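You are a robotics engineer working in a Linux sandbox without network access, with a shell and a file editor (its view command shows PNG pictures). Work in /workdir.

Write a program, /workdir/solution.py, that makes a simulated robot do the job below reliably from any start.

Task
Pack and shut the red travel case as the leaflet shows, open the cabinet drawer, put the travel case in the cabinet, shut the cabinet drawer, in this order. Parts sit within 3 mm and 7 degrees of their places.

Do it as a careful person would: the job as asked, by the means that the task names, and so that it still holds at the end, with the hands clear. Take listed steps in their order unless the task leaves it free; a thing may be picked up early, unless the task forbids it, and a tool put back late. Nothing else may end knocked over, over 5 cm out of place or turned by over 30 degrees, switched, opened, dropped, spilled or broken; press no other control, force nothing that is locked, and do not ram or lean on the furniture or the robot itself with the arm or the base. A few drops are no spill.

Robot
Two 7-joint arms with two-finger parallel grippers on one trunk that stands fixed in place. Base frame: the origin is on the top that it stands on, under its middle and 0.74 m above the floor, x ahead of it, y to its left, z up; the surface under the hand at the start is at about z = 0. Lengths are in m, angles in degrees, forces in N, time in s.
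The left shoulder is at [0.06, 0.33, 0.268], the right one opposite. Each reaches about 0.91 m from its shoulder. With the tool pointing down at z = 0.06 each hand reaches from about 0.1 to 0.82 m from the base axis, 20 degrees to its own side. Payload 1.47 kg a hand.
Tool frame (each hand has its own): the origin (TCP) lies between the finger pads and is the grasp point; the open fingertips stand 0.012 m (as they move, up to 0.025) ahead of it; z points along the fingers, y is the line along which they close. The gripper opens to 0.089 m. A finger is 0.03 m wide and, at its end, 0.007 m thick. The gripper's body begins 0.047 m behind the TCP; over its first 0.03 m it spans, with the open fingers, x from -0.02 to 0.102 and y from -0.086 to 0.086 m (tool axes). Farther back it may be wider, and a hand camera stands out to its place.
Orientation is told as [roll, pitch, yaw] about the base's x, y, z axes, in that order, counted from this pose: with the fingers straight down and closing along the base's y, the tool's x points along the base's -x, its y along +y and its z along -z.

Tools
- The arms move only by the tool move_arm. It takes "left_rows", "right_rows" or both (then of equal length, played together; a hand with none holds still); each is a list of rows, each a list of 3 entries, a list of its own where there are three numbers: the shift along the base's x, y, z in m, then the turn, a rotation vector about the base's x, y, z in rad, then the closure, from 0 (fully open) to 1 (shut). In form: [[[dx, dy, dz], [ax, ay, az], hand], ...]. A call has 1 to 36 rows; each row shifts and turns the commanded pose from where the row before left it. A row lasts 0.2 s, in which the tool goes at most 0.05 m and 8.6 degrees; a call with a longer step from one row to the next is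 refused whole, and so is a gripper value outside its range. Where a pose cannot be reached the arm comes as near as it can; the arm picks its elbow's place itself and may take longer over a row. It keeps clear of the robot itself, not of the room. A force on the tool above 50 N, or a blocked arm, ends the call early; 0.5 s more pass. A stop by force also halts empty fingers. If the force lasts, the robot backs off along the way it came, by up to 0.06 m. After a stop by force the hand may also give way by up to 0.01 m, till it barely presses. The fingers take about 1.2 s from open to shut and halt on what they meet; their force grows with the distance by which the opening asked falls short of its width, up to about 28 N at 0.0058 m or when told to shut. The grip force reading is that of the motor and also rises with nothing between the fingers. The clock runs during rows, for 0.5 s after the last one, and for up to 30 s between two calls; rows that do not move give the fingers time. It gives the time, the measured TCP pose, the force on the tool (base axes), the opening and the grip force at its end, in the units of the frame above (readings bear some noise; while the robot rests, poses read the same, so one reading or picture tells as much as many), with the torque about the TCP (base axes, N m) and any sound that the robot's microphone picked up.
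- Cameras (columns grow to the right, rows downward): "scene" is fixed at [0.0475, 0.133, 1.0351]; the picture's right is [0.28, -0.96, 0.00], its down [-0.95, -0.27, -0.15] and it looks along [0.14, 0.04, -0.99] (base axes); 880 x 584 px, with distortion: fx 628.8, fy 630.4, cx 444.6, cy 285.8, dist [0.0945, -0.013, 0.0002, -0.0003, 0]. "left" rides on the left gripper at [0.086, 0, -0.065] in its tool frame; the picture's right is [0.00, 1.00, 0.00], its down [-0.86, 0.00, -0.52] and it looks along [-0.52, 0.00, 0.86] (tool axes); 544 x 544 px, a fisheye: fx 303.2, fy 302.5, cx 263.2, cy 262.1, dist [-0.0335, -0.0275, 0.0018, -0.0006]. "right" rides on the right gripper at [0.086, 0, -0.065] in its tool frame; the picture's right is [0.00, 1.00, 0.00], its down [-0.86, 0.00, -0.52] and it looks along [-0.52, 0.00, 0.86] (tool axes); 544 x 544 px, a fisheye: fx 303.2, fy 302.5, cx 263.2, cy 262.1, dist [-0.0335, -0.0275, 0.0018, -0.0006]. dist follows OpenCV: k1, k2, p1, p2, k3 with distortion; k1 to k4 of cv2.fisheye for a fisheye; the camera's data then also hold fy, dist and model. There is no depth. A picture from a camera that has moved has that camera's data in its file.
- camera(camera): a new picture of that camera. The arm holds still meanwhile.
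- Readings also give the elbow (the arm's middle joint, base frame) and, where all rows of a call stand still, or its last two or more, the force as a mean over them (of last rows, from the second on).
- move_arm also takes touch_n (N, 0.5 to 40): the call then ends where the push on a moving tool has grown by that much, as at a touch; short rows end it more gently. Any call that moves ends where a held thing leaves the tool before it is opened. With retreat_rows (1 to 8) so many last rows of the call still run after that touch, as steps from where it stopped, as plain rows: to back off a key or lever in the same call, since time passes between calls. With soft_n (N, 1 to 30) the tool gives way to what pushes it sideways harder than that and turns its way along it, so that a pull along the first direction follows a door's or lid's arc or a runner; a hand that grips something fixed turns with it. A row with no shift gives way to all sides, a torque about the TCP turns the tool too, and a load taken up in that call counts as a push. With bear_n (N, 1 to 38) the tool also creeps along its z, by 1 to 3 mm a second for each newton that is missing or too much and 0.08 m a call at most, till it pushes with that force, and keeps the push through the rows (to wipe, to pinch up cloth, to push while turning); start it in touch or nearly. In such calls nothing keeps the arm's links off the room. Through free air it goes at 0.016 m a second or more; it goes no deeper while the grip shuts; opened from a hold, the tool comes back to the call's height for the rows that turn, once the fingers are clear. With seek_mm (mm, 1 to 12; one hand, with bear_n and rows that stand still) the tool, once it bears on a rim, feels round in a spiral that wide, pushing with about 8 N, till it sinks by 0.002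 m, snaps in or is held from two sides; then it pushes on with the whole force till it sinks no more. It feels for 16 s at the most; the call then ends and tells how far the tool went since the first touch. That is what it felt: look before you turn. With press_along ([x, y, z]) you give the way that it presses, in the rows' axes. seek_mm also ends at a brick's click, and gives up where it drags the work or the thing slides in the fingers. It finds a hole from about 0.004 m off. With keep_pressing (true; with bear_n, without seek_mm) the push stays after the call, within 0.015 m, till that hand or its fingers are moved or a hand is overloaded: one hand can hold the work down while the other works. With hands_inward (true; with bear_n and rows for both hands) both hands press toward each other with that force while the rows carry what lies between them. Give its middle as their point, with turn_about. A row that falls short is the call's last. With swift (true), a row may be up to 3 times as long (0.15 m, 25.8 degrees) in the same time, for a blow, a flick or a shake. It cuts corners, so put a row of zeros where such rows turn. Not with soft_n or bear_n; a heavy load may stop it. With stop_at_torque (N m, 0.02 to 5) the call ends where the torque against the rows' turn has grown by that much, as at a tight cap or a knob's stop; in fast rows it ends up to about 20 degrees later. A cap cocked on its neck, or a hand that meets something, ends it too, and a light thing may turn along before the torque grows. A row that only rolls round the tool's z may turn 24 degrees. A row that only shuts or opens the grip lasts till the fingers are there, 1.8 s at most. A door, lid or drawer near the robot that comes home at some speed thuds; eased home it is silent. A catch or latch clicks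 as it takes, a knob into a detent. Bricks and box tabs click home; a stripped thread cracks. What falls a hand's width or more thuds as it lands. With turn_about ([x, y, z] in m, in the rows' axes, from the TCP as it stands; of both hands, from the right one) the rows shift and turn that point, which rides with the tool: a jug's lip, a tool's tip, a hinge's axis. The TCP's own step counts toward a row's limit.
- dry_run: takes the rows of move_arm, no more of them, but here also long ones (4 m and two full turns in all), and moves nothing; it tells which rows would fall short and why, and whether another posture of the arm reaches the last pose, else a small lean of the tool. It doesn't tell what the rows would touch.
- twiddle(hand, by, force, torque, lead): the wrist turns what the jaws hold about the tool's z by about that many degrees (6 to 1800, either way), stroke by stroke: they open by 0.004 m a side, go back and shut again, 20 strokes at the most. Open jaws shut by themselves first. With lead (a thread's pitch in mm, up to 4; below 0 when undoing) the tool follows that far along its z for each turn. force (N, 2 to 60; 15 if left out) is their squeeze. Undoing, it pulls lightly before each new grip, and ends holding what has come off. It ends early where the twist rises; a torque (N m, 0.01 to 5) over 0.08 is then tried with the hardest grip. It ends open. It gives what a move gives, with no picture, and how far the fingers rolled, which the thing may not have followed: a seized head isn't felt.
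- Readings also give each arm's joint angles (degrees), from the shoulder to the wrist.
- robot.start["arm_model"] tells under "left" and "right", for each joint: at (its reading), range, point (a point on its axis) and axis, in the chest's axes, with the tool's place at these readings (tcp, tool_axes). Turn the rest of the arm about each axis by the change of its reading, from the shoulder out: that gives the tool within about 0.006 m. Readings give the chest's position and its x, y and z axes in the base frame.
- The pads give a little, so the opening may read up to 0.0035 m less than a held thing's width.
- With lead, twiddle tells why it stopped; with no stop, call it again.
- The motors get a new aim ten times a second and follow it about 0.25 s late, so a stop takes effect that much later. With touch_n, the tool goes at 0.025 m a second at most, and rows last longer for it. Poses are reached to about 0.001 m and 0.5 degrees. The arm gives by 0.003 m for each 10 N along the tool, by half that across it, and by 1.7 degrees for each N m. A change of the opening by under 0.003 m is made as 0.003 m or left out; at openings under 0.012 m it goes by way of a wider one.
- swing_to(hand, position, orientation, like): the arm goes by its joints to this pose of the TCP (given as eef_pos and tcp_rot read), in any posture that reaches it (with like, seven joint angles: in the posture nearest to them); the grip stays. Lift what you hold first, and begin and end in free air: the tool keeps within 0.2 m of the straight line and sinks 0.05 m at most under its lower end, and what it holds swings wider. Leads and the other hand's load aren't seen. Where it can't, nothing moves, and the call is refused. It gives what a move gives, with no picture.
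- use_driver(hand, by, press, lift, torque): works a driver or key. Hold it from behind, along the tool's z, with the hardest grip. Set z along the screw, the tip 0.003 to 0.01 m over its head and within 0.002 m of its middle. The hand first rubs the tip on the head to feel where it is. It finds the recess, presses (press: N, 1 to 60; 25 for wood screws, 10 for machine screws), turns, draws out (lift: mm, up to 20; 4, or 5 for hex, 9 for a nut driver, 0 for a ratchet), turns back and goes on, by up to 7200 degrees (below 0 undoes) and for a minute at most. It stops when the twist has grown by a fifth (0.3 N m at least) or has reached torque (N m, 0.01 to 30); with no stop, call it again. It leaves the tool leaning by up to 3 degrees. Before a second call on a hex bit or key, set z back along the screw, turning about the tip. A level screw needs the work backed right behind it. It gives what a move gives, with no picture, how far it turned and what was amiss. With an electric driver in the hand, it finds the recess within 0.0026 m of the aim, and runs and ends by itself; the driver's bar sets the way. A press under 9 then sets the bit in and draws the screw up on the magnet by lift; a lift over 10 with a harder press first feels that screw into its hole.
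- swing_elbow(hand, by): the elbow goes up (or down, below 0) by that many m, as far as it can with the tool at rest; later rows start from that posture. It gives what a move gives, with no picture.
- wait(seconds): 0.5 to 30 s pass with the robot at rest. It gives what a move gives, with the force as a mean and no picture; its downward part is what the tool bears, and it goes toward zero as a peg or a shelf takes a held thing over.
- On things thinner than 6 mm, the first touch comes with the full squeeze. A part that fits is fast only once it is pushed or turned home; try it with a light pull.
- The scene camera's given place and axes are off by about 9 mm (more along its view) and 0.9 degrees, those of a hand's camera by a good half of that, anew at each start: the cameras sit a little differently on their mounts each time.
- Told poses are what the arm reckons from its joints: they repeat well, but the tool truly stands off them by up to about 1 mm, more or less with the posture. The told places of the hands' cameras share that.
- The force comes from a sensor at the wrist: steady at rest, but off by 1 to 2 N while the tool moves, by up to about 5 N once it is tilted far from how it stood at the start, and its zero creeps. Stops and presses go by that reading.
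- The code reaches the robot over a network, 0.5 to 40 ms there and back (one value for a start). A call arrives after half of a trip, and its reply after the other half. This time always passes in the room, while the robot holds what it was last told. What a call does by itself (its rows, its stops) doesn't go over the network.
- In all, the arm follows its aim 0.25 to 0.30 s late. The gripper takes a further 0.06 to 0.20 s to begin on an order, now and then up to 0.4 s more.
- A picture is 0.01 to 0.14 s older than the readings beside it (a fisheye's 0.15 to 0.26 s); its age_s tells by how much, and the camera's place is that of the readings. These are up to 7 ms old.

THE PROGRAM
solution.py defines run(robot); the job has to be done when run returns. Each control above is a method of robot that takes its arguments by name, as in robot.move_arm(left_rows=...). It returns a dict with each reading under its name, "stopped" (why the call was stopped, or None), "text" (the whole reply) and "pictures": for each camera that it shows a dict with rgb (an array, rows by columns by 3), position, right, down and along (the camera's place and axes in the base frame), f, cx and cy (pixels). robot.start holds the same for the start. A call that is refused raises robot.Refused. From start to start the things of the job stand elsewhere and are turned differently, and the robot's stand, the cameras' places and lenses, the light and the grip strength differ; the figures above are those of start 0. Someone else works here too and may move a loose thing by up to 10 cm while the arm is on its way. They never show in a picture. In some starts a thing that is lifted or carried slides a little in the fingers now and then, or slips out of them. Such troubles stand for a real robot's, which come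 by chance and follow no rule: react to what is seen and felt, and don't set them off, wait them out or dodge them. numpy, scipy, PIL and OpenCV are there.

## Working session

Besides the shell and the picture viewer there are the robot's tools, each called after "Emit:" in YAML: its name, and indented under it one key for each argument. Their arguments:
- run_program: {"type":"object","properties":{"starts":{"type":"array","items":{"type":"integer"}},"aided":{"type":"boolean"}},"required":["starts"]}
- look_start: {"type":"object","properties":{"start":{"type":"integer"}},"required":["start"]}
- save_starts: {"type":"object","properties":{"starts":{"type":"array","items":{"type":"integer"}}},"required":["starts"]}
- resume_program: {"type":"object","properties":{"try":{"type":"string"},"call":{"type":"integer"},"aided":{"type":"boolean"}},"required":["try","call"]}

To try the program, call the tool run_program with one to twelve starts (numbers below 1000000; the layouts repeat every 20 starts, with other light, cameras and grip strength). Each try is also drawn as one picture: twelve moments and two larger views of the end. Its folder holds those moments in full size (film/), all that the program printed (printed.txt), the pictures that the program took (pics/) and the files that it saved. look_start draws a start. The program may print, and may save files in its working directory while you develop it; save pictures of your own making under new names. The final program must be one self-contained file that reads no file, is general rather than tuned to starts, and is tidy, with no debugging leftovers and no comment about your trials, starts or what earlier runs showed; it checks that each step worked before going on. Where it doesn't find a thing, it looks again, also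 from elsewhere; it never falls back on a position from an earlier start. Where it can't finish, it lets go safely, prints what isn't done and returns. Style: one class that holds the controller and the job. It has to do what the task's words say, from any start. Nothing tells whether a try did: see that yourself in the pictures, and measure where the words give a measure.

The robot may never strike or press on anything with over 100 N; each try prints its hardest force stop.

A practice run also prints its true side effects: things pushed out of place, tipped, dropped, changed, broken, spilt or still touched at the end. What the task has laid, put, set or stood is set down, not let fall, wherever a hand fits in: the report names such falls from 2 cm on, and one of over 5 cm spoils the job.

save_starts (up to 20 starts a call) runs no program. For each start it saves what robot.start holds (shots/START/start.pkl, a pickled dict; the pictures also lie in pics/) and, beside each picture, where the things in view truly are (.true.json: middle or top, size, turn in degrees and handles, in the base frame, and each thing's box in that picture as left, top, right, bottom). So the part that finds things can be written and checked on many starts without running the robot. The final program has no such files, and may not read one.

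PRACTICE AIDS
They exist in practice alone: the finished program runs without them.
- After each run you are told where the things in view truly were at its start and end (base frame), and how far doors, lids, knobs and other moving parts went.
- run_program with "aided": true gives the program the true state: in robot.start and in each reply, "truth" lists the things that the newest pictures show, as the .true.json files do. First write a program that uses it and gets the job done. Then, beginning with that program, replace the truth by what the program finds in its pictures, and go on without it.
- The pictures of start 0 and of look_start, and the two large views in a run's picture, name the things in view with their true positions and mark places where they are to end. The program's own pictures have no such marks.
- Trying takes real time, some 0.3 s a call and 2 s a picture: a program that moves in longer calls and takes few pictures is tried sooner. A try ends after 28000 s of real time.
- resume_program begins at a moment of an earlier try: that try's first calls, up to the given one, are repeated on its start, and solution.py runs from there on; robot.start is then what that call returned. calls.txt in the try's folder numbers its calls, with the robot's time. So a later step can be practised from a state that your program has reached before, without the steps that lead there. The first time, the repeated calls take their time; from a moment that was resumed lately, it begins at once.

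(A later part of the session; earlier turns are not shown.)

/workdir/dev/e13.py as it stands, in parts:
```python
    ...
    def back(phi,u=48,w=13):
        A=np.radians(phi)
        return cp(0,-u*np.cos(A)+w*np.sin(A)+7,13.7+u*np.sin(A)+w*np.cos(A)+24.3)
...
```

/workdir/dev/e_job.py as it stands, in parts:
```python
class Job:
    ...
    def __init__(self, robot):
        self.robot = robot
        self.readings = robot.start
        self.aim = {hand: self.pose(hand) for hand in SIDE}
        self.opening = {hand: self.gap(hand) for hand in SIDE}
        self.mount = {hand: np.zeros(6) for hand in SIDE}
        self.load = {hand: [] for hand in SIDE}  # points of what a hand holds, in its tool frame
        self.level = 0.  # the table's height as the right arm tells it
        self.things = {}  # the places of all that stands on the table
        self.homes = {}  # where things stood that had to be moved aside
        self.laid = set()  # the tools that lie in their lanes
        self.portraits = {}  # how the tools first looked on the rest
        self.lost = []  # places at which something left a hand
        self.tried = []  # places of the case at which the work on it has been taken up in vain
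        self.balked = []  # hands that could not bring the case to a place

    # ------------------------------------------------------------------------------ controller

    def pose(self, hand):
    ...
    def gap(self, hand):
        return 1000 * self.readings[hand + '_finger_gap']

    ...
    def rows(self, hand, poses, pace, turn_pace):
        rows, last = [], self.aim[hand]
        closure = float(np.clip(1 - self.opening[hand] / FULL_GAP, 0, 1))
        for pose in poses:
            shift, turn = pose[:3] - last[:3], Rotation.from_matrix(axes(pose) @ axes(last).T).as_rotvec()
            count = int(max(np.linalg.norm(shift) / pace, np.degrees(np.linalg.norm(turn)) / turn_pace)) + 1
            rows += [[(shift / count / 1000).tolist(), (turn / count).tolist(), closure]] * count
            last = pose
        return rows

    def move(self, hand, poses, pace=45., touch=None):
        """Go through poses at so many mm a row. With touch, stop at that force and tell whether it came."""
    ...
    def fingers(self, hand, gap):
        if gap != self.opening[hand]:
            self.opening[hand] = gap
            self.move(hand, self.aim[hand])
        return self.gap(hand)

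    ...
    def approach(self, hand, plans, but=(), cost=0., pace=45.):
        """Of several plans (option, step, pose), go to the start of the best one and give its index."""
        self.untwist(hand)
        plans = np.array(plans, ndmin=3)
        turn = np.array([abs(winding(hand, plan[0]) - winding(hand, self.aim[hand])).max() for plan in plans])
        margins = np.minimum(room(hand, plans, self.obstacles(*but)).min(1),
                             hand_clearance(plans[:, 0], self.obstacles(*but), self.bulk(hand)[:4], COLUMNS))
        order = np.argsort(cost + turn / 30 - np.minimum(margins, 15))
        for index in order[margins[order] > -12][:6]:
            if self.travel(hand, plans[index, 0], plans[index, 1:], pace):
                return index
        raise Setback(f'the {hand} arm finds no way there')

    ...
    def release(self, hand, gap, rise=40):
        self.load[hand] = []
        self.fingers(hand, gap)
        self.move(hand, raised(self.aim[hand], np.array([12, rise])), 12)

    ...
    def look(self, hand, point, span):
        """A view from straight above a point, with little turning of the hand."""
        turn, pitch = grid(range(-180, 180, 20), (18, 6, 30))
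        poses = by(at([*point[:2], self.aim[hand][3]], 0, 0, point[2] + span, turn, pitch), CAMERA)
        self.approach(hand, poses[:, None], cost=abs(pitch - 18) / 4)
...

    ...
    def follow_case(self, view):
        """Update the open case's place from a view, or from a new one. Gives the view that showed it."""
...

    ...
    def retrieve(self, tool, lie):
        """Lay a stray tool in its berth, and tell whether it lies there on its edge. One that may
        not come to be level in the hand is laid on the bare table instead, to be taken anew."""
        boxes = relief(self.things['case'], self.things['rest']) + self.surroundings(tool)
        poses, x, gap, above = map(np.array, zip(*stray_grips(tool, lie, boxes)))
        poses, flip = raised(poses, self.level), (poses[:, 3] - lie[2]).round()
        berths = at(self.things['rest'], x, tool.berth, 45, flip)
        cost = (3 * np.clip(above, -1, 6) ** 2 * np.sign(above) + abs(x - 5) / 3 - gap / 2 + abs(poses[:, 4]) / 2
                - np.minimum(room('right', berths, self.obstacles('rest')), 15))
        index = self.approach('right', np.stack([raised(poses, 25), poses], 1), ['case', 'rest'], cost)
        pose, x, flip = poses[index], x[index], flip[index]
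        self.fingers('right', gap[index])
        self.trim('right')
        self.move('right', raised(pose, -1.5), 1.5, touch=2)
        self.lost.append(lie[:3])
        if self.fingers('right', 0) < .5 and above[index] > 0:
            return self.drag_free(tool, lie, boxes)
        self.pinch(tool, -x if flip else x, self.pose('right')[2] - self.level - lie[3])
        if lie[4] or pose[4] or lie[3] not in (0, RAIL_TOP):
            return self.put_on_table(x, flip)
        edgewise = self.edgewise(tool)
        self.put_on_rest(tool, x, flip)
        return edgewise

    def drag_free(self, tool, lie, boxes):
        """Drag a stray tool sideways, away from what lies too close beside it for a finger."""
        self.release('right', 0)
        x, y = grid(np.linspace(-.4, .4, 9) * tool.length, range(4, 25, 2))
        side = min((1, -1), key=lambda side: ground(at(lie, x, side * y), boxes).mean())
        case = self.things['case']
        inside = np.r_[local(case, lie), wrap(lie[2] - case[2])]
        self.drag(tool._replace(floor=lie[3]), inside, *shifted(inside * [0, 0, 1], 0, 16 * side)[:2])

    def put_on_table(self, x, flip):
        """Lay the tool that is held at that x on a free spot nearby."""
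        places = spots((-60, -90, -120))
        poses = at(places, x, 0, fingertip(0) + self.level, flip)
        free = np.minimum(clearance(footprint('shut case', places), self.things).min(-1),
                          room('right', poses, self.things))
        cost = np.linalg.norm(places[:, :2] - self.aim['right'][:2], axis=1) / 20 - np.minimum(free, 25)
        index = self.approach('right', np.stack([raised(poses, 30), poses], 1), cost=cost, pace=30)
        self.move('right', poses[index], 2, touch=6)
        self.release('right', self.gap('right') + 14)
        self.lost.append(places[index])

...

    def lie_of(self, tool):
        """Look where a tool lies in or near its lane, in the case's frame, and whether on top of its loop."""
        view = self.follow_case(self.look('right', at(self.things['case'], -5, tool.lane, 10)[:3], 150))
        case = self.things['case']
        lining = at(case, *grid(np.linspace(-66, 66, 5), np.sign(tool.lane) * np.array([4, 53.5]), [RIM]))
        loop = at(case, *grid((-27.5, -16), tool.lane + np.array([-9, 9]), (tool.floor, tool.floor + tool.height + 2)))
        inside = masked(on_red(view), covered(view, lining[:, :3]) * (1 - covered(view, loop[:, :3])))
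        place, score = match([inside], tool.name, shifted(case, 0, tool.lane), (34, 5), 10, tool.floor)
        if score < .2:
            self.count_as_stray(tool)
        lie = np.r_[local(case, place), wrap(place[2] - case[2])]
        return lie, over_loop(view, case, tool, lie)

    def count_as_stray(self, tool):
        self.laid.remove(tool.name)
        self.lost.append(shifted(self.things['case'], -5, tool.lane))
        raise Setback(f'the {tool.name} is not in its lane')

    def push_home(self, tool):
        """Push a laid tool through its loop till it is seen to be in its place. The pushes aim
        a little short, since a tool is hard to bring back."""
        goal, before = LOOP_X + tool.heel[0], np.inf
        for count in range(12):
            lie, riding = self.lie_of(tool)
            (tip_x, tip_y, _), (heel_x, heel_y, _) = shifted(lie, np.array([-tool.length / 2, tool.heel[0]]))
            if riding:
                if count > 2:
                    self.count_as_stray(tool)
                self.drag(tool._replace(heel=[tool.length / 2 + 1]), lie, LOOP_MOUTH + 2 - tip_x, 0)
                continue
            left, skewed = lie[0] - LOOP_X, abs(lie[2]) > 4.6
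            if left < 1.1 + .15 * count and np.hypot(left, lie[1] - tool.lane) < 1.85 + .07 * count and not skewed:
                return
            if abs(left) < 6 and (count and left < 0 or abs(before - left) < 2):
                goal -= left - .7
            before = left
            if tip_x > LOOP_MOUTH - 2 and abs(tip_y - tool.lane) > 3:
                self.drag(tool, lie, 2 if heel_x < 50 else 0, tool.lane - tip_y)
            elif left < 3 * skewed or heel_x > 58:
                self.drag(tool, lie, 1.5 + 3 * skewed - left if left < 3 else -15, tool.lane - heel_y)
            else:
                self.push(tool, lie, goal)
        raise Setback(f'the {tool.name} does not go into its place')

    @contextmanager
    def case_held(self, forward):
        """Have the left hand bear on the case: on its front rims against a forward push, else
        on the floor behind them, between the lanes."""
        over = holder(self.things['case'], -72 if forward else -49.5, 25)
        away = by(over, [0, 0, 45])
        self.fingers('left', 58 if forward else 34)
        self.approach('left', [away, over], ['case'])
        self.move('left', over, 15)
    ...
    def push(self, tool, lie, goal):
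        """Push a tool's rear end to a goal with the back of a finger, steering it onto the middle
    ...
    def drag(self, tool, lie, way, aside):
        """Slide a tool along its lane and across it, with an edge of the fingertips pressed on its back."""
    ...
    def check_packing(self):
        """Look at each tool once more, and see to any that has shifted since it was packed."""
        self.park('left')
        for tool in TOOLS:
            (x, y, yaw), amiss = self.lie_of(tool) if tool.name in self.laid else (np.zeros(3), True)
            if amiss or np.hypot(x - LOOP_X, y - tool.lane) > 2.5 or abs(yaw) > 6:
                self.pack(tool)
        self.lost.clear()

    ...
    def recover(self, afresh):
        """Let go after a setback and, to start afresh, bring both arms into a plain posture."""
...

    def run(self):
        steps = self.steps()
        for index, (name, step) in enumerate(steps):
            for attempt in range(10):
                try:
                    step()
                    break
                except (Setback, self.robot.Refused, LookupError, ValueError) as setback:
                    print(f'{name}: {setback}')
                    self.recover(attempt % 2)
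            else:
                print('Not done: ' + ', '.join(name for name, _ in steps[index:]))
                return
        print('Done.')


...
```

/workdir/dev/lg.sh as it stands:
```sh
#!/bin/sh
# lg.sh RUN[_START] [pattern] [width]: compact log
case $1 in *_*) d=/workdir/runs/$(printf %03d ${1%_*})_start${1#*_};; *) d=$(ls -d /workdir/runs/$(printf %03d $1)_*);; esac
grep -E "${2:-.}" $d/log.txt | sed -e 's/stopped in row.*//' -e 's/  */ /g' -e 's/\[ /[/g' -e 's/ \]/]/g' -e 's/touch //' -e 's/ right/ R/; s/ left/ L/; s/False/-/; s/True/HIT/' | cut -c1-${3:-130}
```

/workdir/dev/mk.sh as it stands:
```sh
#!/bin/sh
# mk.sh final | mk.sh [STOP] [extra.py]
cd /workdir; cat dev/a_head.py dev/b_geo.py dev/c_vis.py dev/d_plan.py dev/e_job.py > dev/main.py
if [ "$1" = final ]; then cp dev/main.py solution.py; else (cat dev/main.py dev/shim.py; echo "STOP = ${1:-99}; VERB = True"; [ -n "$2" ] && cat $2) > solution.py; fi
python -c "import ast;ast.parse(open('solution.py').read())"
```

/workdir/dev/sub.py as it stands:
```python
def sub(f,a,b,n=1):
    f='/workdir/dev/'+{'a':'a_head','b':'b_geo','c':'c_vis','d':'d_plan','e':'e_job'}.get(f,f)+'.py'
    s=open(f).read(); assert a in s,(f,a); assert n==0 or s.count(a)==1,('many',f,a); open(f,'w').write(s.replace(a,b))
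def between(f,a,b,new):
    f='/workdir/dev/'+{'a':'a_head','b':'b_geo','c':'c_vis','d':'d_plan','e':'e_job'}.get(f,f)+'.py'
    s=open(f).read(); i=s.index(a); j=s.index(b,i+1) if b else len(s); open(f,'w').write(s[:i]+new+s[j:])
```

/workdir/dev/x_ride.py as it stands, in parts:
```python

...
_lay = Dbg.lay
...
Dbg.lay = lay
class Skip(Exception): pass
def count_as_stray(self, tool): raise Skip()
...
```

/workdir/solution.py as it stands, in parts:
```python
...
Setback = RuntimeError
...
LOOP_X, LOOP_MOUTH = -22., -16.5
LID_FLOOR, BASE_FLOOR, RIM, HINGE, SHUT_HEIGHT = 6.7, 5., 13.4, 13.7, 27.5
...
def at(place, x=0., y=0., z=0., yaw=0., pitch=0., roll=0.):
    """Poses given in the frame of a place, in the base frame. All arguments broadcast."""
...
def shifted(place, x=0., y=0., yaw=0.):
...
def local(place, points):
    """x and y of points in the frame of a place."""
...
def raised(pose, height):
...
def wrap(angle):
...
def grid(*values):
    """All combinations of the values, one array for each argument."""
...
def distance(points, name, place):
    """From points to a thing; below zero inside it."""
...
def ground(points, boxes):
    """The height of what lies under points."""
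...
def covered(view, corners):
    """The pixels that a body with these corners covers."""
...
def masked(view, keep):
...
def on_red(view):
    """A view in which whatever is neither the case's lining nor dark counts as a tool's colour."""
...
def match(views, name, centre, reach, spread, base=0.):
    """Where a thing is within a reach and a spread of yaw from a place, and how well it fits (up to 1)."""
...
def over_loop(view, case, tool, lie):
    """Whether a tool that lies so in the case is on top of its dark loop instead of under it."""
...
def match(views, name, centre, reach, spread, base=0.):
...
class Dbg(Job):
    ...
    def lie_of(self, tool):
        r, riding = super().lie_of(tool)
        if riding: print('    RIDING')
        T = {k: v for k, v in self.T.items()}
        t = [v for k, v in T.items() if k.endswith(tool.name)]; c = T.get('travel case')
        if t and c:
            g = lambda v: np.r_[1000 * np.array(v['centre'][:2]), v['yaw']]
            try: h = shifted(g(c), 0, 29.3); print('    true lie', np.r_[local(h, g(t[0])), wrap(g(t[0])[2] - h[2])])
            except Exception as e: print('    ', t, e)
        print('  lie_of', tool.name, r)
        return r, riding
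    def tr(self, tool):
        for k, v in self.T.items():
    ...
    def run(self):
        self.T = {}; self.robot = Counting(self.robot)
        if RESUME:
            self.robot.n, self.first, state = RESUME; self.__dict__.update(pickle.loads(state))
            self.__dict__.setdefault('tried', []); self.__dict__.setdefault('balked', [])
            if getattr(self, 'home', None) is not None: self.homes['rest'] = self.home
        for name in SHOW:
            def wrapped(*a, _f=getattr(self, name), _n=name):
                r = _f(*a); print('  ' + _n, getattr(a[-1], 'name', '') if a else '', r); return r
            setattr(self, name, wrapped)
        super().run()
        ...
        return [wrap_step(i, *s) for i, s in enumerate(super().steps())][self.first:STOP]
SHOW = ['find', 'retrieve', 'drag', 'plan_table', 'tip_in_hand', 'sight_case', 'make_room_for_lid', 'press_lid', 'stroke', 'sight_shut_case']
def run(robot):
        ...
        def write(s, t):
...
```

```bash
cd /workdir && for s in 144 153; do dev/lg.sh 104_$s "RID|lie_of|drag|SKIP|^pack|^==" 110; done
```

```text
== 0 find the things call 0 t=0 real 0
== 1 calibrate the R hand's camera call 8 t=15 real 14
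== 2 make room to work call 39 t=60 real 40
== 3 feel the height of the case call 65 t=96 real 65
== 4 calibrate the L hand's camera call 76 t=109 real 72
== 5 pack the cuticle pusher call 114 t=159 real 99
 RIDE cuticle pusher 0
 RIDING
 lie_of cuticle pusher [5.6 43.2 -5.]
 drag None
 RIDING
 lie_of cuticle pusher [5.2 43.3 -5.]
 drag None
 RIDING
 lie_of cuticle pusher [5.6 43.6 -5.]
 drag None
 RIDING
 lie_of cuticle pusher [5.6 44. -5.]
SKIPPED cuticle pusher
== 6 pack the ear pick call 230 t=331 real 203
 RIDE ear pick 0
 RIDING
 lie_of ear pick [-0. 28. 0.]
 drag None
 RIDING
 lie_of ear pick [0. 28. 0.]
 drag None
 RIDING
 lie_of ear pick [-0. 28. 0.]
 drag None
 RIDING
 lie_of ear pick [-0. 28. 0.]
SKIPPED ear pick
== 7 pack the nail file call 343 t=490 real 297
 RIDE nail file 3
 RIDING
 lie_of nail file [6.3 18. 5.]
 drag None
 RIDING
 lie_of nail file [6.4 17.2 6.]
 drag None
 RIDING
 lie_of nail file [6.4 16.6 7.]
 drag None
 RIDING
 lie_of nail file [6.4 17.1 6.]
SKIPPED nail file
== 8 pack the fingernail clipper call 454 t=645 real 396
pack the fingernail clipper: the grip missed
== 8 pack the fingernail clipper call 489 t=693 real 427
pack the fingernail clipper: the grip missed
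== 8 pack the fingernail clipper call 510 t=724 real 446
pack the fingernail clipper: the grip missed
== 8 pack the fingernail clipper call 531 t=759 real 467
pack the fingernail clipper: the grip missed
== 8 pack the fingernail clipper call 551 t=788 real 486
pack the fingernail clipper: the grip missed
== 8 pack the fingernail clipper call 571 t=823 real 507
pack the fingernail clipper: the grip missed
== 8 pack the fingernail clipper call 590 t=850 real 525
pack the fingernail clipper: the grip missed
== 8 pack the fingernail clipper call 610 t=885 real 547
pack the fingernail clipper: the grip missed
== 8 pack the fingernail clipper call 630 t=914 real 568
pack the fingernail clipper: the grip missed
== 8 pack the fingernail clipper call 649 t=950 real 589
pack the fingernail clipper: the grip missed
== 0 find the things call 0 t=0 real 0
== 1 calibrate the R hand's camera call 8 t=16 real 14
== 2 make room to work call 40 t=60 real 40
== 3 feel the height of the case call 65 t=98 real 65
== 4 calibrate the L hand's camera call 77 t=111 real 72
== 5 pack the cuticle pusher call 115 t=163 real 100
 RIDE cuticle pusher 0
 RIDING
 lie_of cuticle pusher [5.2 40.9 -5.]
 drag None
 RIDING
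 lie_of cuticle pusher [5.6 40.2 -4.]
 drag None
 RIDING
 lie_of cuticle pusher [5.2 40.5 -4.]
 drag None
 RIDING
 lie_of cuticle pusher [4.7 39.3 -2.5]
SKIPPED cuticle pusher
== 6 pack the ear pick call 220 t=322 real 192
 RIDE ear pick 3
 RIDING
 lie_of ear pick [-0.4 31.6 0.]
 drag None
 RIDING
 lie_of ear pick [1.6 33.6 0.]
 drag None
 lie_of ear pick [5.6 35.6 2.]
 lie_of ear pick [-9. 38.4 0.]
SKIPPED ear pick
== 7 pack the nail file call 340 t=501 real 300
 RIDE nail file -3
 RIDING
 lie_of nail file [7.6 12.8 5.]
 drag None
 RIDING
 lie_of nail file [8.4 13.9 5.]
 drag None
 RIDING
 lie_of nail file [9.6 15.5 3.5]
 drag None
 RIDING
 lie_of nail file [9.9 16.3 3.]
SKIPPED nail file
== 8 pack the fingernail clipper call 445 t=645 real 392
pack the fingernail clipper: the grip missed
== 8 pack the fingernail clipper call 462 t=674 real 411
pack the fingernail clipper: the grip missed
== 8 pack the fingernail clipper call 483 t=703 real 431
pack the fingernail clipper: the grip missed
== 8 pack the fingernail clipper call 504 t=734 real 452
pack the fingernail clipper: the grip missed
== 8 pack the fingernail clipper call 523 t=761 real 471
pack the fingernail clipper: the grip missed
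== 8 pack the fingernail clipper call 542 t=790 real 490
pack the fingernail clipper: the grip missed
== 8 pack the fingernail clipper call 562 t=819 real 510
pack the fingernail clipper: the grip missed
== 8 pack the fingernail clipper call 580 t=849 real 530
pack the fingernail clipper: the grip missed
== 8 pack the fingernail clipper call 599 t=878 real 550
pack the fingernail clipper: the grip missed
== 8 pack the fingernail clipper call 616 t=907 real 569
pack the fingernail clipper: the grip missed
```

```bash
cd /workdir && dev/lg.sh 104_144 . 150 | sed -n '/RIDE ear/,/SKIPPED ear/p' | grep -v "match\|swing\|true lie" | tail -42; dev/lg.sh 104_144 . 150 | grep -A14 "^== 8" | tail -15
```

```text
 RIDE ear pick 0
 MOVED pickb [-60 143 22] 30
 pic 29 R [288.8 -16. 63.8 -81.5 0. 0.] j [69 2 -15 145 1 32 -45] t=351
 fit case (array([306.8, 55.6, -81.7]), 105)
 tip_in_hand ear pick [76.1 -1.6 23.2]
 R - [345.7 1. 49.9 -81.5 -6.8 0.] off [0.2 -0.4 0.3] F [-0.1 -0.3 -0.1] gap 4.8 
 MOVED pickb [57 14 -18] 0
 pic 30 R [345.5 1. 49.9 -81.5 -6.8 0.] j [67 14 -16 131 -1 39 -45] t=356
 R - [345.7 0.9 44.7 -81.5 -7.4 0.] off [0.2 -0.5 0.1] F [0.2 -0.4 0.1] gap 4.8 
 R - [341.9 23.4 39.3 -81.8 -2.7 0.3] off [-0.4 0.5 -0.2] F [0.1 -0.4 -0.1] gap 4.8 
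 MOVED pickb [-4 24 -12] -1
 pic 31 R [343.2 4.2 71.6 -81.8 17.9 -0.1] j [59 5 -11 142 37 25 -84] t=367
 fit case (array([307.4, 55.9, -81.7]), 106)
 RIDING
 lie_of ear pick [-0. 28. 0.]
 closed R [340.1 29.5 53.2 98.1 -25.1 -0.3] gap 0.0 grip 18.2 F [0.2 -0.5 -0.4] j [70 11 -20 139 64 24 74]
 L HIT [299.5 113.7 35.4 -81.5 -25. -0.2] off [0.6 -0. 10.3] F [-0.7 0.4 1.1] gap 34.0 
 R - [339.9 29.5 42.4 98.3 -25. 0.1] off [0.4 -0.2 -0.4] F [0.1 -0.6 -0.1] gap 0.0 
 R HIT [339.6 29.8 39.8 98.3 -25. 0.1] off [0.1 0.1 6.] F [-0.2 -0.6 0.4] gap 0.0 
 drag None
 pic 32 R [305.8 119.3 71.1 118.3 18.1 -0.2] j [89 30 -25 106 -2 57 128] t=411
 fit case (array([308.6, 55.7, -81.4]), 103)
 RIDING
 lie_of ear pick [0. 28. 0.]
 L HIT [299.8 113.6 35.2 -81.3 -24.8 -0.1] off [-0.1 0.1 10.1] F [-0.8 0.4 0.9] gap 34.0 
 R - [341.1 30.2 43.1 98.7 -24.8 -0.2] off [0.2 0.6 0.3] F [-0.2 -0.4 -0.3] gap 0.0 
 R HIT [341.2 30.1 39.5 98.6 -24.8 -0.1] off [0.3 0.5 5.7] F [-0.1 -0.5 0.1] gap 0.0 
 drag None
 pic 33 R [307.5 118.8 71.4 118.7 17.7 0.3] j [83 28 -19 106 -5 57 130] t=451
 fit case (array([309.4, 55.7, -81.2]), 103)
 RIDING
 lie_of ear pick [-0. 28. 0.]
 L HIT [301.1 112.6 35.3 -81.3 -24.7 0.] off [0.7 -0.8 10.2] F [-1.1 -0.1 1.3] gap 33.7 
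 R - [341.9 29.8 43.3 99. -25.2 0.2] off [0.2 0.1 0.5] F [0.1 -0.6 -0.3] gap 0.0 
 R HIT [342. 29.9 39.7 99. -25.2 0.2] off [0.3 0.2 5.9] F [-0.1 -0.4 -0.1] gap 0.0 
 drag None
 pic 34 R [306.9 118.5 71.3 118.7 18.3 -0.3] j [78 28 -13 106 -9 57 133] t=490
 fit case (array([310.1, 55.6, -81.5]), 103)
 RIDING
 lie_of ear pick [-0. 28. 0.]
SKIPPED ear pick
pack the fingernail clipper: the grip missed
== 8 pack the fingernail clipper call 649 t=950 real 589
 MOVED caset [-6 0 0] -4; pushk [-6 -6 0] -5; pickb [-5 -5 0] -4; filep [-6 -5 0] -4
 pic 62 R [251.9 -68.8 152. 114.4 18.1 0.] j [33 -15 28 144 -8 60 130] t=952
 match rest [276.9 -124.4 -111.] d [-0. 0. 0.] 0.93
 plan_table (array([250., 40., -100.]), array([276.9, -124.4, -111.]))
 pic 63 R [299.4 118.2 81.5 114.5 18.1 0.] j [42 30 28 104 -29 65 151] t=961
 match case [318.9 60.2 -70.6] d [-0.2 -6. -5.] 0.70
 fit case (array([318.8, 60. , -70.3]), 107)
 R HIT [332.8 24.1 38.1 109.6 0. 0.] off [1.2 -0.2 4.1] F [-0.2 -0.2 0.9] gap 26.0 
 closed R [332.7 24.1 38. 109.6 0. 0.] gap 0.0 grip 18.3 F [0. -0.7 -0.2] j [22 17 28 133 -15 32 134]
pack the fingernail clipper: the grip missed
 swing L [-28 -19 -28 117 -8 79 7] [0 -46 0 142 0 69 0] 
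 swing R [18 -7 31 107 4 79 119] [0 -46 0 142 0 69 0] 
Not done: pack the fingernail clipper, pack the toenail clipper, pack the tweezers
```

```bash
cd /workdir && python - <<'E'
exec(open('dev/sub.py').read())
between('e', '    def lie_of(self, tool):', '    @contextmanager', '''    def lie_of(self, tool):
        """Look where a tool lies in or near its lane, in the case's frame. One on top of its loop
        counts as a stray only when it is so far up that fingers can take it above the walls."""
        lane = shifted(self.things['case'], -5, tool.lane)
        view = self.follow_case(self.look('right', [*lane[:2], 10], 150))
        case = self.things['case']
        lining = at(case, *grid(np.linspace(-66, 66, 5), np.sign(tool.lane) * np.array([4, 53.5]), [RIM]))
        loop = at(case, *grid((-27.5, -16), tool.lane + np.array([-9, 9]), (tool.floor, tool.floor + tool.height + 2)))
        inside = masked(on_red(view), covered(view, lining[:, :3]) * (1 - covered(view, loop[:, :3])))
        place, score = match([inside], tool.name, shifted(case, 0, tool.lane), (34, 5), 10, tool.floor)
        lie = np.r_[local(case, place), wrap(place[2] - case[2])]
        if score < .2 or lie[0] < LOOP_X + 7 and over_loop(view, case, tool, lie):
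            self.laid.remove(tool.name)
            self.lost.append(lane)
            raise Setback(f'the {tool.name} is not in its lane')
        return lie

    def push_home(self, tool):
        """Push a laid tool through its loop till it is seen to be in its place. The pushes aim
        a little short, since a tool is hard to bring back."""
        goal, before = LOOP_X + tool.heel[0], np.inf
        for count in range(10):
            lie = self.lie_of(tool)
            left, skewed = lie[0] - LOOP_X, abs(lie[2]) > 4.6
            if left < 1.1 + .15 * count and np.hypot(left, lie[1] - tool.lane) < 1.85 + .07 * count and not skewed:
                return
            if abs(left) < 6 and (count and left < 0 or abs(before - left) < 2):
                goal -= left - .7
            before = left
            (tip_x, tip_y, _), (heel_x, heel_y, _) = shifted(lie, np.array([-tool.length / 2, tool.heel[0]]))
            if tip_x > LOOP_MOUTH - 2 and abs(tip_y - tool.lane) > 3:
                self.drag(tool, lie, 2 if heel_x < 50 else 0, tool.lane - tip_y)
            elif left < 3 * skewed or heel_x > 58:
                self.drag(tool, lie, 1.5 + 3 * skewed - left if left < 3 else -15, tool.lane - heel_y)
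            else:
                self.push(tool, lie, goal)
        raise Setback(f'the {tool.name} does not go into its place')

''')
sub('e', """            (x, y, yaw), amiss = self.lie_of(tool) if tool.name in self.laid else (np.zeros(3), True)
            if amiss or np.hypot(x - LOOP_X, y - tool.lane) > 2.5 or abs(yaw) > 6:
""", """            x, y, yaw = self.lie_of(tool) if tool.name in self.laid else np.full(3, np.inf)
            if np.hypot(x - LOOP_X, y - tool.lane) > 2.5 or abs(yaw) > 6:
""")
sub('shim', """        r, riding = super().lie_of(tool)
        if riding: print('    RIDING')
""", """        r = super().lie_of(tool)
""")
sub('shim', """        print('  lie_of', tool.name, r)
        return r, riding
""", """        return r
""")
sub('shim', "'tip_in_hand', ", "'tip_in_hand', 'lie_of', 'work_free', ")
sub('e', """        if self.fingers('right', 0) < .5 and above[index] > 0:
            return self.drag_free(tool, lie, boxes)
""", """        if self.fingers('right', 0) < .5:
            self.fingers('right', gap[index])
            return self.work_free(tool, lie, boxes, above[index])
""")
between('e', '    def drag_free(', '    def put_on_table(', '''    def work_free(self, tool, lie, boxes, above):
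        """Move a stray tool sideways, away from what lies too close beside it for a finger: with
        the open fingers round it if it stands out enough, else by dragging it."""
        x, y = grid(np.linspace(-.4, .4, 9) * tool.length, range(4, 25, 2))
        side = min((1, -1), key=lambda side: ground(at(lie, x, side * y), boxes).mean())
        if above < tool.height - 1:
            self.move('right', raised(self.aim['right'], .3) + at(lie, 0, 15 * side) - at(lie), 2, touch=3)
        self.release('right', self.opening['right'])
        case = self.things['case']
        if above >= tool.height - 1 and distance(at(lie), 'case', case) < 0:
            inside = np.r_[local(case, lie), wrap(lie[2] - case[2])]
            self.drag(tool._replace(floor=lie[3]), inside, *shifted(inside * [0, 0, 1], 0, 16 * side)[:2])

''')
sub('e', """        self.balked = []  # hands that could not bring the case to a place
""", """        self.balked = []  # hands that could not bring the case to a place
        self.setbacks = 0  # in the present step
        self.chance = np.random.default_rng(0)
""")
sub('e', '''        """Of several plans (option, step, pose), go to the start of the best one and give its index."""
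''', '''        """Of several plans (option, step, pose), go to the start of the best one and give its index.
        After setbacks, chance has a growing say among those that have room, so that tries differ."""
''')
sub('e', """        order = np.argsort(cost + turn / 30 - np.minimum(margins, 15))
""", """        luck = self.chance.uniform(0, 2 * max(self.setbacks - 1, 0), len(plans)) * (margins > 5)
        order = np.argsort(cost + turn / 30 - np.minimum(margins, 15) - luck)
""")
sub('e', """            for attempt in range(10):
""", """            for self.setbacks in range(10):
""")
sub('e', "self.recover(attempt % 2)", "self.recover(self.setbacks % 2)")
sub('shim', "self.__dict__.setdefault('tried', [])", "self.__dict__.setdefault('tried', []); self.__dict__.setdefault('setbacks', 0); self.__dict__.setdefault('chance', np.random.default_rng(0))")
E
python - <<'E'
s=open('/workdir/dev/x_ride.py').read(); open('/workdir/dev/x_ride.py','w').write(s[:s.index('class Skip')])
E
sed -i 's/range(10):\(.*\)/range(10):\1/' dev/e_job.py; dev/mk.sh 12 dev/x_ride.py; sed -i 's/for self.setbacks in range(10)/for self.setbacks in range(5)/' solution.py
```

```text
(no output)
```

Emit:
run_program:
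  starts: [144,153]
  aided: true

```text
start 144: the program ran to its end; ended at 1114 s after 913 calls; force stops 0; side effects: mc cabinet was pushed out of place; picture: runs/105_start144/film.png
truly, at the start (base frame, m): travel case middle [0.203, 0.089, 0.007], turned -26.0 degrees; knurled cuticle pusher middle [0.253, -0.087, 0.02], turned -111.0 degrees; brass ear pick middle [0.343, -0.121, 0.02], turned -111.0 degrees; pocket nail file middle [0.283, -0.098, 0.02], turned -111.0 degrees; fingernail clipper middle [0.223, -0.076, 0.021], turned -111.0 degrees; slant tweezers middle [0.373, -0.132, 0.021], turned -111.0 degrees; toenail clipper middle [0.313, -0.11, 0.022], turned -111.0 degrees; cabinet drawer middle [0.438, 0.335, 0.034], slid to 0.0 (shut 0.0, open 0.135); manicure leaflet middle [0.553, -0.102, 0.133], turned -82.0 degrees; one drawer cabinet middle [0.463, 0.321, 0.046], turned -120.0 degrees; tool rest middle [0.298, -0.104, 0.009], turned -111.0 degrees; travel case lid middle [0.229, 0.141, 0.004], turned to 180.0 degrees (shut 0.0, open 180.0); pocket nail file elastic middle [0.202, 0.136, 0.009], slid to -0.0 (shut 0.0, open 0.004); brass ear pick elastic middle [0.209, 0.151, 0.009], slid to -0.0 (shut 0.0, open 0.004); knurled cuticle pusher elastic middle [0.216, 0.166, 0.009], slid to -0.0 (shut 0.0, open 0.004); fingernail clipper elastic middle [0.191, 0.114, 0.007], slid to -0.0 (shut 0.0, open 0.004)
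truly, at the end (base frame, m): travel case middle [0.282, 0.066, 0.007], turned -85.0 degrees; knurled cuticle pusher middle [0.36, 0.09, 0.014], turned -85.0 degrees; brass ear pick middle [0.344, -0.121, 0.02], turned -111.0 degrees; pocket nail file middle [0.284, -0.099, 0.02], turned -111.0 degrees; fingernail clipper middle [0.224, -0.076, 0.021], turned -111.0 degrees; slant tweezers middle [0.374, -0.133, 0.021], turned -111.0 degrees; toenail clipper middle [0.314, -0.11, 0.022], turned -111.0 degrees; cabinet drawer middle [0.452, 0.399, 0.034], slid to 0.0011 (shut 0.0, open 0.135); knurled cuticle pusher elastic middle [0.354, 0.095, 0.009], slid to -0.0 (shut 0.0, open 0.004); brass ear pick elastic middle [0.338, 0.093, 0.009], slid to -0.0 (shut 0.0, open 0.004); pocket nail file elastic middle [0.321, 0.092, 0.009], slid to -0.0 (shut 0.0, open 0.004); travel case lid middle [0.339, 0.071, 0.004], turned to 180.0 degrees (shut 0.0, open 180.0); fingernail clipper elastic middle [0.297, 0.089, 0.007], slid to -0.0 (shut 0.0, open 0.004); slant tweezers elastic middle [0.281, 0.088, 0.007], slid to -0.0 (shut 0.0, open 0.004); toenail clipper elastic middle [0.264, 0.086, 0.008], slid to -0.0 (shut 0.0, open 0.004); tool rest middle [0.299, -0.104, 0.009], turned -111.0 degrees
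truly, parts that move: cabinet drawer slides from 0 (shut) to 135 (open) mm: 0 at the start, 0 to 1.1 on the way, 1.1 at the end; travel case lid turns from 0 (shut) to 180 (open) degrees: 180 at the start, 180 to 181 on the way, 180 at the end; pocket nail file elastic slides from 0 (shut) to 4 (open) mm: -0 at the start, -0 to -0 on the way, -0 at the end; brass ear pick elastic slides from 0 (shut) to 4 (open) mm: -0 at the start, -0 to -0 on the way, -0 at the end; knurled cuticle pusher elastic slides from 0 (shut) to 4 (open) mm: -0 at the start, -0 to -0 on the way, -0 at the end; fingernail clipper elastic slides from 0 (shut) to 4 (open) mm: -0 at the start, -0 to -0 on the way, -0 at the end; toenail clipper elastic slides from 0 (shut) to 4 (open) mm: -0 at the start, -0 to -0 on the way, -0 at the end; slant tweezers elastic slides from 0 (shut) to 4 (open) mm: -0 at the start, -0 to -0 on the way, -0 at the end
pack the cuticle pusher: the cuticle pusher is not in its lane
pack the cuticle pusher: the right arm stopped: stopped in row 4 (right hand): the held thing left the tool; the commanded pose is now the measured one
pack the cuticle pusher: the right arm stopped: stopped in row 4 (right hand): the held thing left the tool; the commanded pose is now the measured one
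pack the cuticle pusher: the cuticle pusher does not lie as it should
pack the cuticle pusher: the right arm stopped: stopped in row 1 (right hand): the held thing left the tool; the commanded pose is now the measured one
Not done: pack the cuticle pusher, pack the ear pick, pack the nail file, pack the fingernail clipper, pack the toenail clipper, pack the tweezers, check the packing

start 153: the program ran to its end; ended at 1230 s after 1004 calls; force stops 0; side effects: none; picture: runs/105_start153/film.png
truly, at the start (base frame, m): travel case middle [0.217, -0.016, 0.007], turned 0.0 degrees; knurled cuticle pusher middle [0.36, -0.211, 0.02], turned -95.0 degrees; brass ear pick middle [0.456, -0.22, 0.02], turned -95.0 degrees; pocket nail file middle [0.392, -0.214, 0.02], turned -95.0 degrees; fingernail clipper middle [0.328, -0.208, 0.021], turned -95.0 degrees; slant tweezers middle [0.488, -0.222, 0.021], turned -95.0 degrees; toenail clipper middle [0.424, -0.217, 0.022], turned -95.0 degrees; cabinet drawer middle [0.388, 0.283, 0.034], slid to 0.0 (shut 0.0, open 0.135); manicure leaflet middle [0.643, -0.111, 0.133], turned -95.0 degrees; tool rest middle [0.408, -0.215, 0.009], turned -95.0 degrees; one drawer cabinet middle [0.416, 0.288, 0.046], turned -80.0 degrees; toenail clipper elastic middle [0.195, -0.032, 0.008], slid to -0.0 (shut 0.0, open 0.004); slant tweezers elastic middle [0.195, -0.015, 0.007], slid to -0.0 (shut 0.0, open 0.004); fingernail clipper elastic middle [0.195, 0.001, 0.007], slid to -0.0 (shut 0.0, open 0.004); travel case lid middle [0.217, 0.042, 0.004], turned to 180.0 degrees (shut 0.0, open 180.0); pocket nail file elastic middle [0.195, 0.025, 0.009], slid to -0.0 (shut 0.0, open 0.004)
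truly, at the end (base frame, m): travel case middle [0.323, 0.069, 0.007], turned -146.0 degrees; knurled cuticle pusher middle [0.385, 0.014, 0.014], turned -146.0 degrees; brass ear pick middle [0.456, -0.219, 0.02], turned -95.0 degrees; pocket nail file middle [0.392, -0.213, 0.02], turned -95.0 degrees; fingernail clipper middle [0.328, -0.208, 0.021], turned -95.0 degrees; slant tweezers middle [0.487, -0.222, 0.021], turned -95.0 degrees; toenail clipper middle [0.424, -0.216, 0.022], turned -95.0 degrees; cabinet drawer middle [0.388, 0.283, 0.034], slid to 0.0 (shut 0.0, open 0.135); cabinet top [0.395, 0.284, 0.023], turned -80.0 degrees; knurled cuticle pusher elastic middle [0.384, 0.02, 0.009], slid to -0.0 (shut 0.0, open 0.004); brass ear pick elastic middle [0.374, 0.033, 0.009], slid to -0.0 (shut 0.0, open 0.004); pocket nail file elastic middle [0.365, 0.047, 0.009], slid to -0.0 (shut 0.0, open 0.004); travel case lid middle [0.356, 0.021, 0.004], turned to 180.0 degrees (shut 0.0, open 180.0); fingernail clipper elastic middle [0.351, 0.067, 0.007], slid to -0.0 (shut 0.0, open 0.004); slant tweezers elastic middle [0.342, 0.081, 0.007], slid to -0.0 (shut 0.0, open 0.004); toenail clipper elastic middle [0.333, 0.094, 0.008], slid to -0.0 (shut 0.0, open 0.004)
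truly, parts that move: cabinet drawer slides from 0 (shut) to 135 (open) mm: 0 at the start, 0 to 0 on the way, 0 at the end; toenail clipper elastic slides from 0 (shut) to 4 (open) mm: -0 at the start, -0 to -0 on the way, -0 at the end; slant tweezers elastic slides from 0 (shut) to 4 (open) mm: -0 at the start, -0 to -0 on the way, -0 at the end; fingernail clipper elastic slides from 0 (shut) to 4 (open) mm: -0 at the start, -0 to -0 on the way, -0 at the end; travel case lid turns from 0 (shut) to 180 (open) degrees: 180 at the start, 180 to 181 on the way, 180 at the end; pocket nail file elastic slides from 0 (shut) to 4 (open) mm: -0 at the start, -0 to -0 on the way, -0 at the end; knurled cuticle pusher elastic slides from 0 (shut) to 4 (open) mm: -0 at the start, -0 to -0 on the way, -0 at the end; brass ear pick elastic slides from 0 (shut) to 4 (open) mm: -0 at the start, -0 to -0 on the way, -0 at the end
pack the cuticle pusher: the cuticle pusher is not in its lane
pack the cuticle pusher: the right arm stopped: stopped in row 1 (right hand): the held thing left the tool; the commanded pose is now the measured one
pack the cuticle pusher: the right arm stopped: stopped in row 1 (right hand): the held thing left the tool; the commanded pose is now the measured one
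pack the cuticle pusher: the right arm stopped: stopped in row 1 (right hand): the held thing left the tool; the commanded pose is now the measured one
pack the cuticle pusher: the cuticle pusher does not lie as it should
Not done: pack the cuticle pusher, pack the ear pick, pack the nail file, pack the fingernail clipper, pack the toenail clipper, pack the tweezers, check the packing
```

```bash
cd /workdir && for s in 144 153; do dev/lg.sh 105_$s "RID|lie_of|drag|free|retrieve|  find|^pack|^== [5-9]|^== 1" 100; done
```

```text
== 1 calibrate the R hand's camera call 8 t=15 real 15
== 5 pack the cuticle pusher call 115 t=161 real 102
 RIDE cuticle pusher 0
 lie_of cuticle pusher [4.4 41.7 -4.5]
 lie_of cuticle pusher [-3.6 43.7 -4.5]
 lie_of cuticle pusher [-12.5 46.1 -4.]
pack the cuticle pusher: the cuticle pusher is not in its lane
== 5 pack the cuticle pusher call 218 t=314 real 185
 find cuticle pusher [353.3 83. -80.1 11.1 -0.1]
 work_free None
 retrieve None
 find cuticle pusher [365.5 83.4 -77.7 10.9 -0.1]
pack the cuticle pusher: the R arm stopped: 
== 5 pack the cuticle pusher call 330 t=440 real 258
 find cuticle pusher [364.3 82.6 -78.2 10.8 -0.1]
 work_free None
 retrieve None
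 find cuticle pusher [369.2 84.5 -78.7 10.9 -0.1]
pack the cuticle pusher: the R arm stopped: 
== 5 pack the cuticle pusher call 438 t=564 real 330
 find cuticle pusher [367.2 83.5 101.4 11. 0.]
 work_free None
 retrieve None
 find cuticle pusher [372.9 84.9 100.3 11. 0.]
 work_free None
 retrieve None
 find cuticle pusher [360.9 83.1 100.9 11. 0.]
 work_free None
 retrieve None
 find cuticle pusher [349. 82.3 101. 11. 0.]
 work_free None
 retrieve None
 find cuticle pusher [354.4 84.2 100.3 10.9 0.1]
 work_free None
 retrieve None
 find cuticle pusher [356.5 84.9 95.5 10.8 0.1]
 work_free None
 retrieve None
 find cuticle pusher [346.1 86.5 97. 10.8 0.1]
 work_free None
 retrieve None
 find cuticle pusher [352.6 87.4 95.8 10.8 0.1]
 work_free None
 retrieve None
pack the cuticle pusher: the cuticle pusher does not lie as it should
== 5 pack the cuticle pusher call 859 t=1045 real 651
 find cuticle pusher [359.7 87.7 94.9 10.7 0.1]
pack the cuticle pusher: the R arm stopped: 
== 1 calibrate the R hand's camera call 8 t=17 real 16
== 5 pack the cuticle pusher call 113 t=166 real 104
 RIDE cuticle pusher 0
 lie_of cuticle pusher [5.6 41.6 -5.]
 lie_of cuticle pusher [0.4 41.7 -4.]
 lie_of cuticle pusher [-6.4 43.2 -4.]
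 lie_of cuticle pusher [-13.2 45.2 -5.]
pack the cuticle pusher: the cuticle pusher is not in its lane
== 5 pack the cuticle pusher call 246 t=356 real 203
 find cuticle pusher [400.6 -38.9 -140.5 10.9 -0.1]
pack the cuticle pusher: the R arm stopped: 
== 5 pack the cuticle pusher call 301 t=422 real 241
 find cuticle pusher [399.1 -35.9 -138.6 11. 0.]
pack the cuticle pusher: the R arm stopped: 
== 5 pack the cuticle pusher call 355 t=488 real 278
 find cuticle pusher [394.4 -30.8 -138.7 10.9 -0.1]
 work_free None
 retrieve None
 find cuticle pusher [395. -28.6 -138.6 11. 0.]
 work_free None
 retrieve None
 find cuticle pusher [401.3 -30.4 -139.1 11. 0.]
 work_free None
 retrieve None
 find cuticle pusher [401.4 -32.4 -140.6 11. -0.1]
pack the cuticle pusher: the R arm stopped: 
== 5 pack the cuticle pusher call 577 t=744 real 443
 find cuticle pusher [398.4 -23.7 -146.3 11. 0.]
 work_free None
 retrieve None
 find cuticle pusher [400.6 -21.2 -146.3 11. 0.]
 work_free None
 retrieve None
 find cuticle pusher [391.5 -11.3 -145.9 10.9 -0.1]
 work_free None
 retrieve None
 find cuticle pusher [394.9 -10.6 -146.7 11. 0.]
 work_free None
 retrieve None
 find cuticle pusher [390.9 0.5 -144.1 11. 0.]
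 work_free None
 retrieve None
 find cuticle pusher [396.5 -5.4 -145.1 11. 0.]
 work_free None
 retrieve None
 find cuticle pusher [397.5 -6.5 -145.7 11. 0.]
 work_free None
 retrieve None
 find cuticle pusher [391.9 5.4 -145.3 11. 0.]
 work_free None
 retrieve None
pack the cuticle pusher: the cuticle pusher does not lie as it should
```

```bash
cd /workdir && grep -n "MOVED.*\(cabi\|drawc\)" runs/105_start144/log.txt | head; dev/lg.sh 105_144 . 140 | grep -v "match\|stray \| fit " | sed -n '/RIDE/,$p' | head -75
```

```text
155:    MOVED pushk [0 8 1] 1; drawc [14 64  0] 0
 RIDE cuticle pusher 0
 MOVED pushk [34 102 21] 32
 pic 22 R [292.8 -14.6 63.9 -79. 0.1 0.1] j [56 2 -3 144 0 32 -47] t=188
 tip_in_hand cuticle pusher [71.2 -1.2 25.3]
 R - [357.9 11.5 51.7 -82. -6.9 0.] off [-0.5 0.4 0.6] F [-0.2 -0.1 -0.2] gap 6.0 
 MOVED pushk [67 24 -15] -3
 pic 23 R [357.8 11.5 51.8 -82. -6.9 0.] j [55 16 -5 127 -5 40 -42] t=193
 R - [359.1 10.8 46.1 -82.5 -6.9 0.] off [0.7 -0.3 -0.] F [0. -0.2 -0.1] gap 6.0 
 R - [352.4 30.3 41.2 -83.8 -2. 0.] off [-0.6 0.5 0.4] F [0. -0.5 -0.2] gap 6.0 
 MOVED pushk [-5 20 -14] -1
 pic 24 R [356.7 8.2 71.4 -83.7 17.9 0.1] j [43 7 3 141 34 23 -80] t=205
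 true lie [6.5 40.7 -4.]
 lie_of cuticle pusher [4.4 41.7 -4.5]
 closed R [340.9 23. 47.2 -169.3 -0.2 -0.1] gap 0.0 grip 18.1 F [0.2 -0.5 0.3] j [64 14 -12 132 6 33 36]
 swing L [11 -34 -64 132 -33 68 26] [-36 -14 -24 133 -6 59 5] 
 L HIT [290.6 134.9 32.5 -79.2 -24.7 -0.1] off [-0.6 -1.3 7.4] F [-0.4 0.6 0.7] gap 58.0 
 MOVED caset [2 -3 0] -1; pushk [2 -3 0] -1
 pic 25 R [340.9 23. 47.3 -169.3 -0.2 -0.1] j [64 14 -12 132 6 33 36] t=226
 R HIT [344.6 18.1 33.3 -169.3 -0.2 -0.1] off [0.2 -0.5 0.8] F [-0.1 -0.6 0.7] gap 0.0 
 R HIT [345.3 33.5 35.2 -169.5 0.5 0.1] off [-1. -17.3 1.5] F [0. -1.4 1.] gap 0.0 
 MOVED pushk [2 11 1] 1
 pic 26 R [292.9 55. 71.7 -169.5 17.8 0.4] j [79 7 -17 140 -30 24 78] t=245
 true lie [-2.8 43.9 -5.]
 lie_of cuticle pusher [-3.6 43.7 -4.5]
 L HIT [293.1 134.1 32. -78. -24.8 0.] off [0.3 0.4 6.9] F [-0.3 0.7 0.8] gap 58.0 
 MOVED pushk [1 -3 0] 0
 pic 27 R [346.6 28.7 47.9 -168.4 -0.1 0.2] j [63 15 -11 130 5 34 35] t=260
 R HIT [348.1 26.9 33.6 -168.4 -0.1 0.2] off [0.2 0.5 1.1] F [0. -0.6 0.8] gap 0.0 
 R HIT [348.3 40.4 34.5 -167.9 -0.1 -0.2] off [0.2 -9.8 0.5] F [0. -0.8 0.9] gap 0.0 
 MOVED pushk [1 11 0] 2
 pic 28 R [294.8 53.2 70.6 -168.2 18.3 0.2] j [78 7 -17 141 -31 22 78] t=279
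 true lie [-10.3 46. -4.]
 lie_of cuticle pusher [-12.5 46.1 -4.]
 L HIT [293.6 133.8 31.1 -77.1 -24.9 -0.1] off [0.1 1.4 6.] F [-0.5 0.4 0.5] gap 58.0 
 pic 29 R [350.5 38.2 47.3 -167.7 0.4 -0.2] j [62 17 -10 129 5 33 35] t=292
 R HIT [351.4 38.4 33.9 -167.2 -0.1 -0.2] off [-0.1 0.9 1.4] F [0. -1. 0.8] gap 0.0 
 R - [350.8 50.8 36.3 -167.5 0.1 0.4] off [1.2 -1.1 2.] F [0.8 -3.8 5.1] gap 0.0 
 MOVED pushk [0 8 1] 1; drawc [14 64 0] 0
 pic 30 R [295. 53.7 71.1 -167.4 18. 0.] j [78 7 -17 141 -31 22 76] t=311
pack the cuticle pusher: the cuticle pusher is not in its lane
== 5 pack the cuticle pusher call 218 t=314 real 185
 pic 31 R [241.4 -115.6 90.5 -111.3 -0.1 0.] j [83 -28 -37 164 -25 41 0] t=320
 pic 32 R [294.9 -166.3 151.4 -91.3 18.1 0.] j [72 -58 -53 165 -36 51 -34] t=324
 swing R [72 -58 -53 165 -36 51 -34] [41 -40 -18 167 5 43 -66] 
 pic 33 R [242.3 -116. 90.6 -111. 0. -0.1] j [40 -23 9 164 6 38 -24] t=330
 TRUE cuticle pusher [355. 82. 14.] -80.0 tilt 7
 pic 34 R [311.7 -9.4 82. -91.6 18.1 -0.2] j [52 -2 -1 151 34 19 -69] t=334
 closed R [311.7 -9.4 81.9 -91.6 18.1 -0.2] gap 0.0 grip 18.8 F [0. -0.5 -0.3] j [52 -2 -1 151 34 19 -69]
 pic 35 R [365.1 -40.3 101.7 -91.6 18.1 -0.2] j [47 -2 -6 146 30 26 -74] t=338
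 pic 36 R [389.5 38. 102.4 -91. 18.1 -0.2] j [49 8 -3 132 28 27 -67] t=341
 pic 37 R [309.4 20. 102. -91.6 18.1 -0.2] j [52 -2 0 147 28 22 -60] t=344
 pic 38 R [398.2 -3.1 51.2 -50.6 17.9 0.3] j [44 17 -6 127 32 39 -116] t=352
 pic 39 R [400.7 44.4 50.9 -70.8 17.9 0.] j [49 20 -6 125 36 32 -95] t=356
 pic 40 R [381.2 80.2 50.7 -11. 17.9 0.1] j [46 30 0 105 18 55 -134] t=360
 TRUE cuticle pusher [355. 82. 14.] -80.0 tilt 7
 find cuticle pusher [353.3 83. -80.1 11.1 -0.1]
 R HIT [351.9 91.1 38.7 -80. -0.1 0.] off [0. 0.2 1.5] F [-0.3 -0.3 0.4] gap 20.1 
 closed R [352. 91.5 40.5 -80. -0.1 0.1] gap 0.0 grip 17.0 F [-0.2 -0.8 4.1] j [70 25 -15 118 10 37 -52]
 R HIT [359.4 91.7 38.7 -80. -0.1 0.] off [-7.3 -2. -0.3] F [0.1 -0.3 0.4] gap 20.1 
 work_free None
 retrieve None
 MOVED caset [9 3 0] 0; pushk [13 2 0] 2
 pic 41 R [241.9 -114.5 89.6 -111.2 0.1 0.1] j [65 -24 -18 164 -12 38 -10] t=380
 pic 42 R [296.5 -166.3 150.8 -91.1 18.2 -0.1] j [59 -47 -39 166 -17 45 -49] t=385
 pic 43 R [242.5 -115.7 90.1 -111.1 0.1 -0.1] j [64 -24 -17 164 -11 38 -11] t=389
 TRUE cuticle pusher [368. 84. 14.] -78.0 tilt 54
 pic 44 R [310.2 -8.4 81.6 -91.1 18. 0.] j [88 -2 -37 151 30 18 -66] t=392
 closed R [310.2 -8.4 81.5 -91.1 18. 0.] gap 0.0 grip 18.5 F [0.2 -0.5 -0.3] j [88 -2 -37 151 30 18 -66]
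 pic 45 R [359.6 -24.7 101.2 -91.1 18. 0.] j [83 -2 -41 146 27 25 -70] t=396
 pic 46 R [388. 52.1 102.3 -91.1 18. 0.] j [87 14 -41 129 41 32 -74] t=400
 pic 47 R [307. 37.5 102.3 -91.1 18. 0.] j [94 0 -40 145 27 22 -58] t=403
 pic 48 R [372.8 -12.8 52.2 -91.1 18. 0.] j [86 13 -42 140 54 26 -91] t=408
 pic 49 R [390.6 28.2 67. -91. 6.2 -0.1] j [91 22 -46 126 34 37 -67] t=411
 swing R [96 17 -52 126 28 41 -63] [62 11 -16 127 11 37 -51] 
 pic 50 R [392.1 81.9 51.9 -11.2 18.2 -0.4] j [46 31 -1 102 18 57 -135] t=418
```

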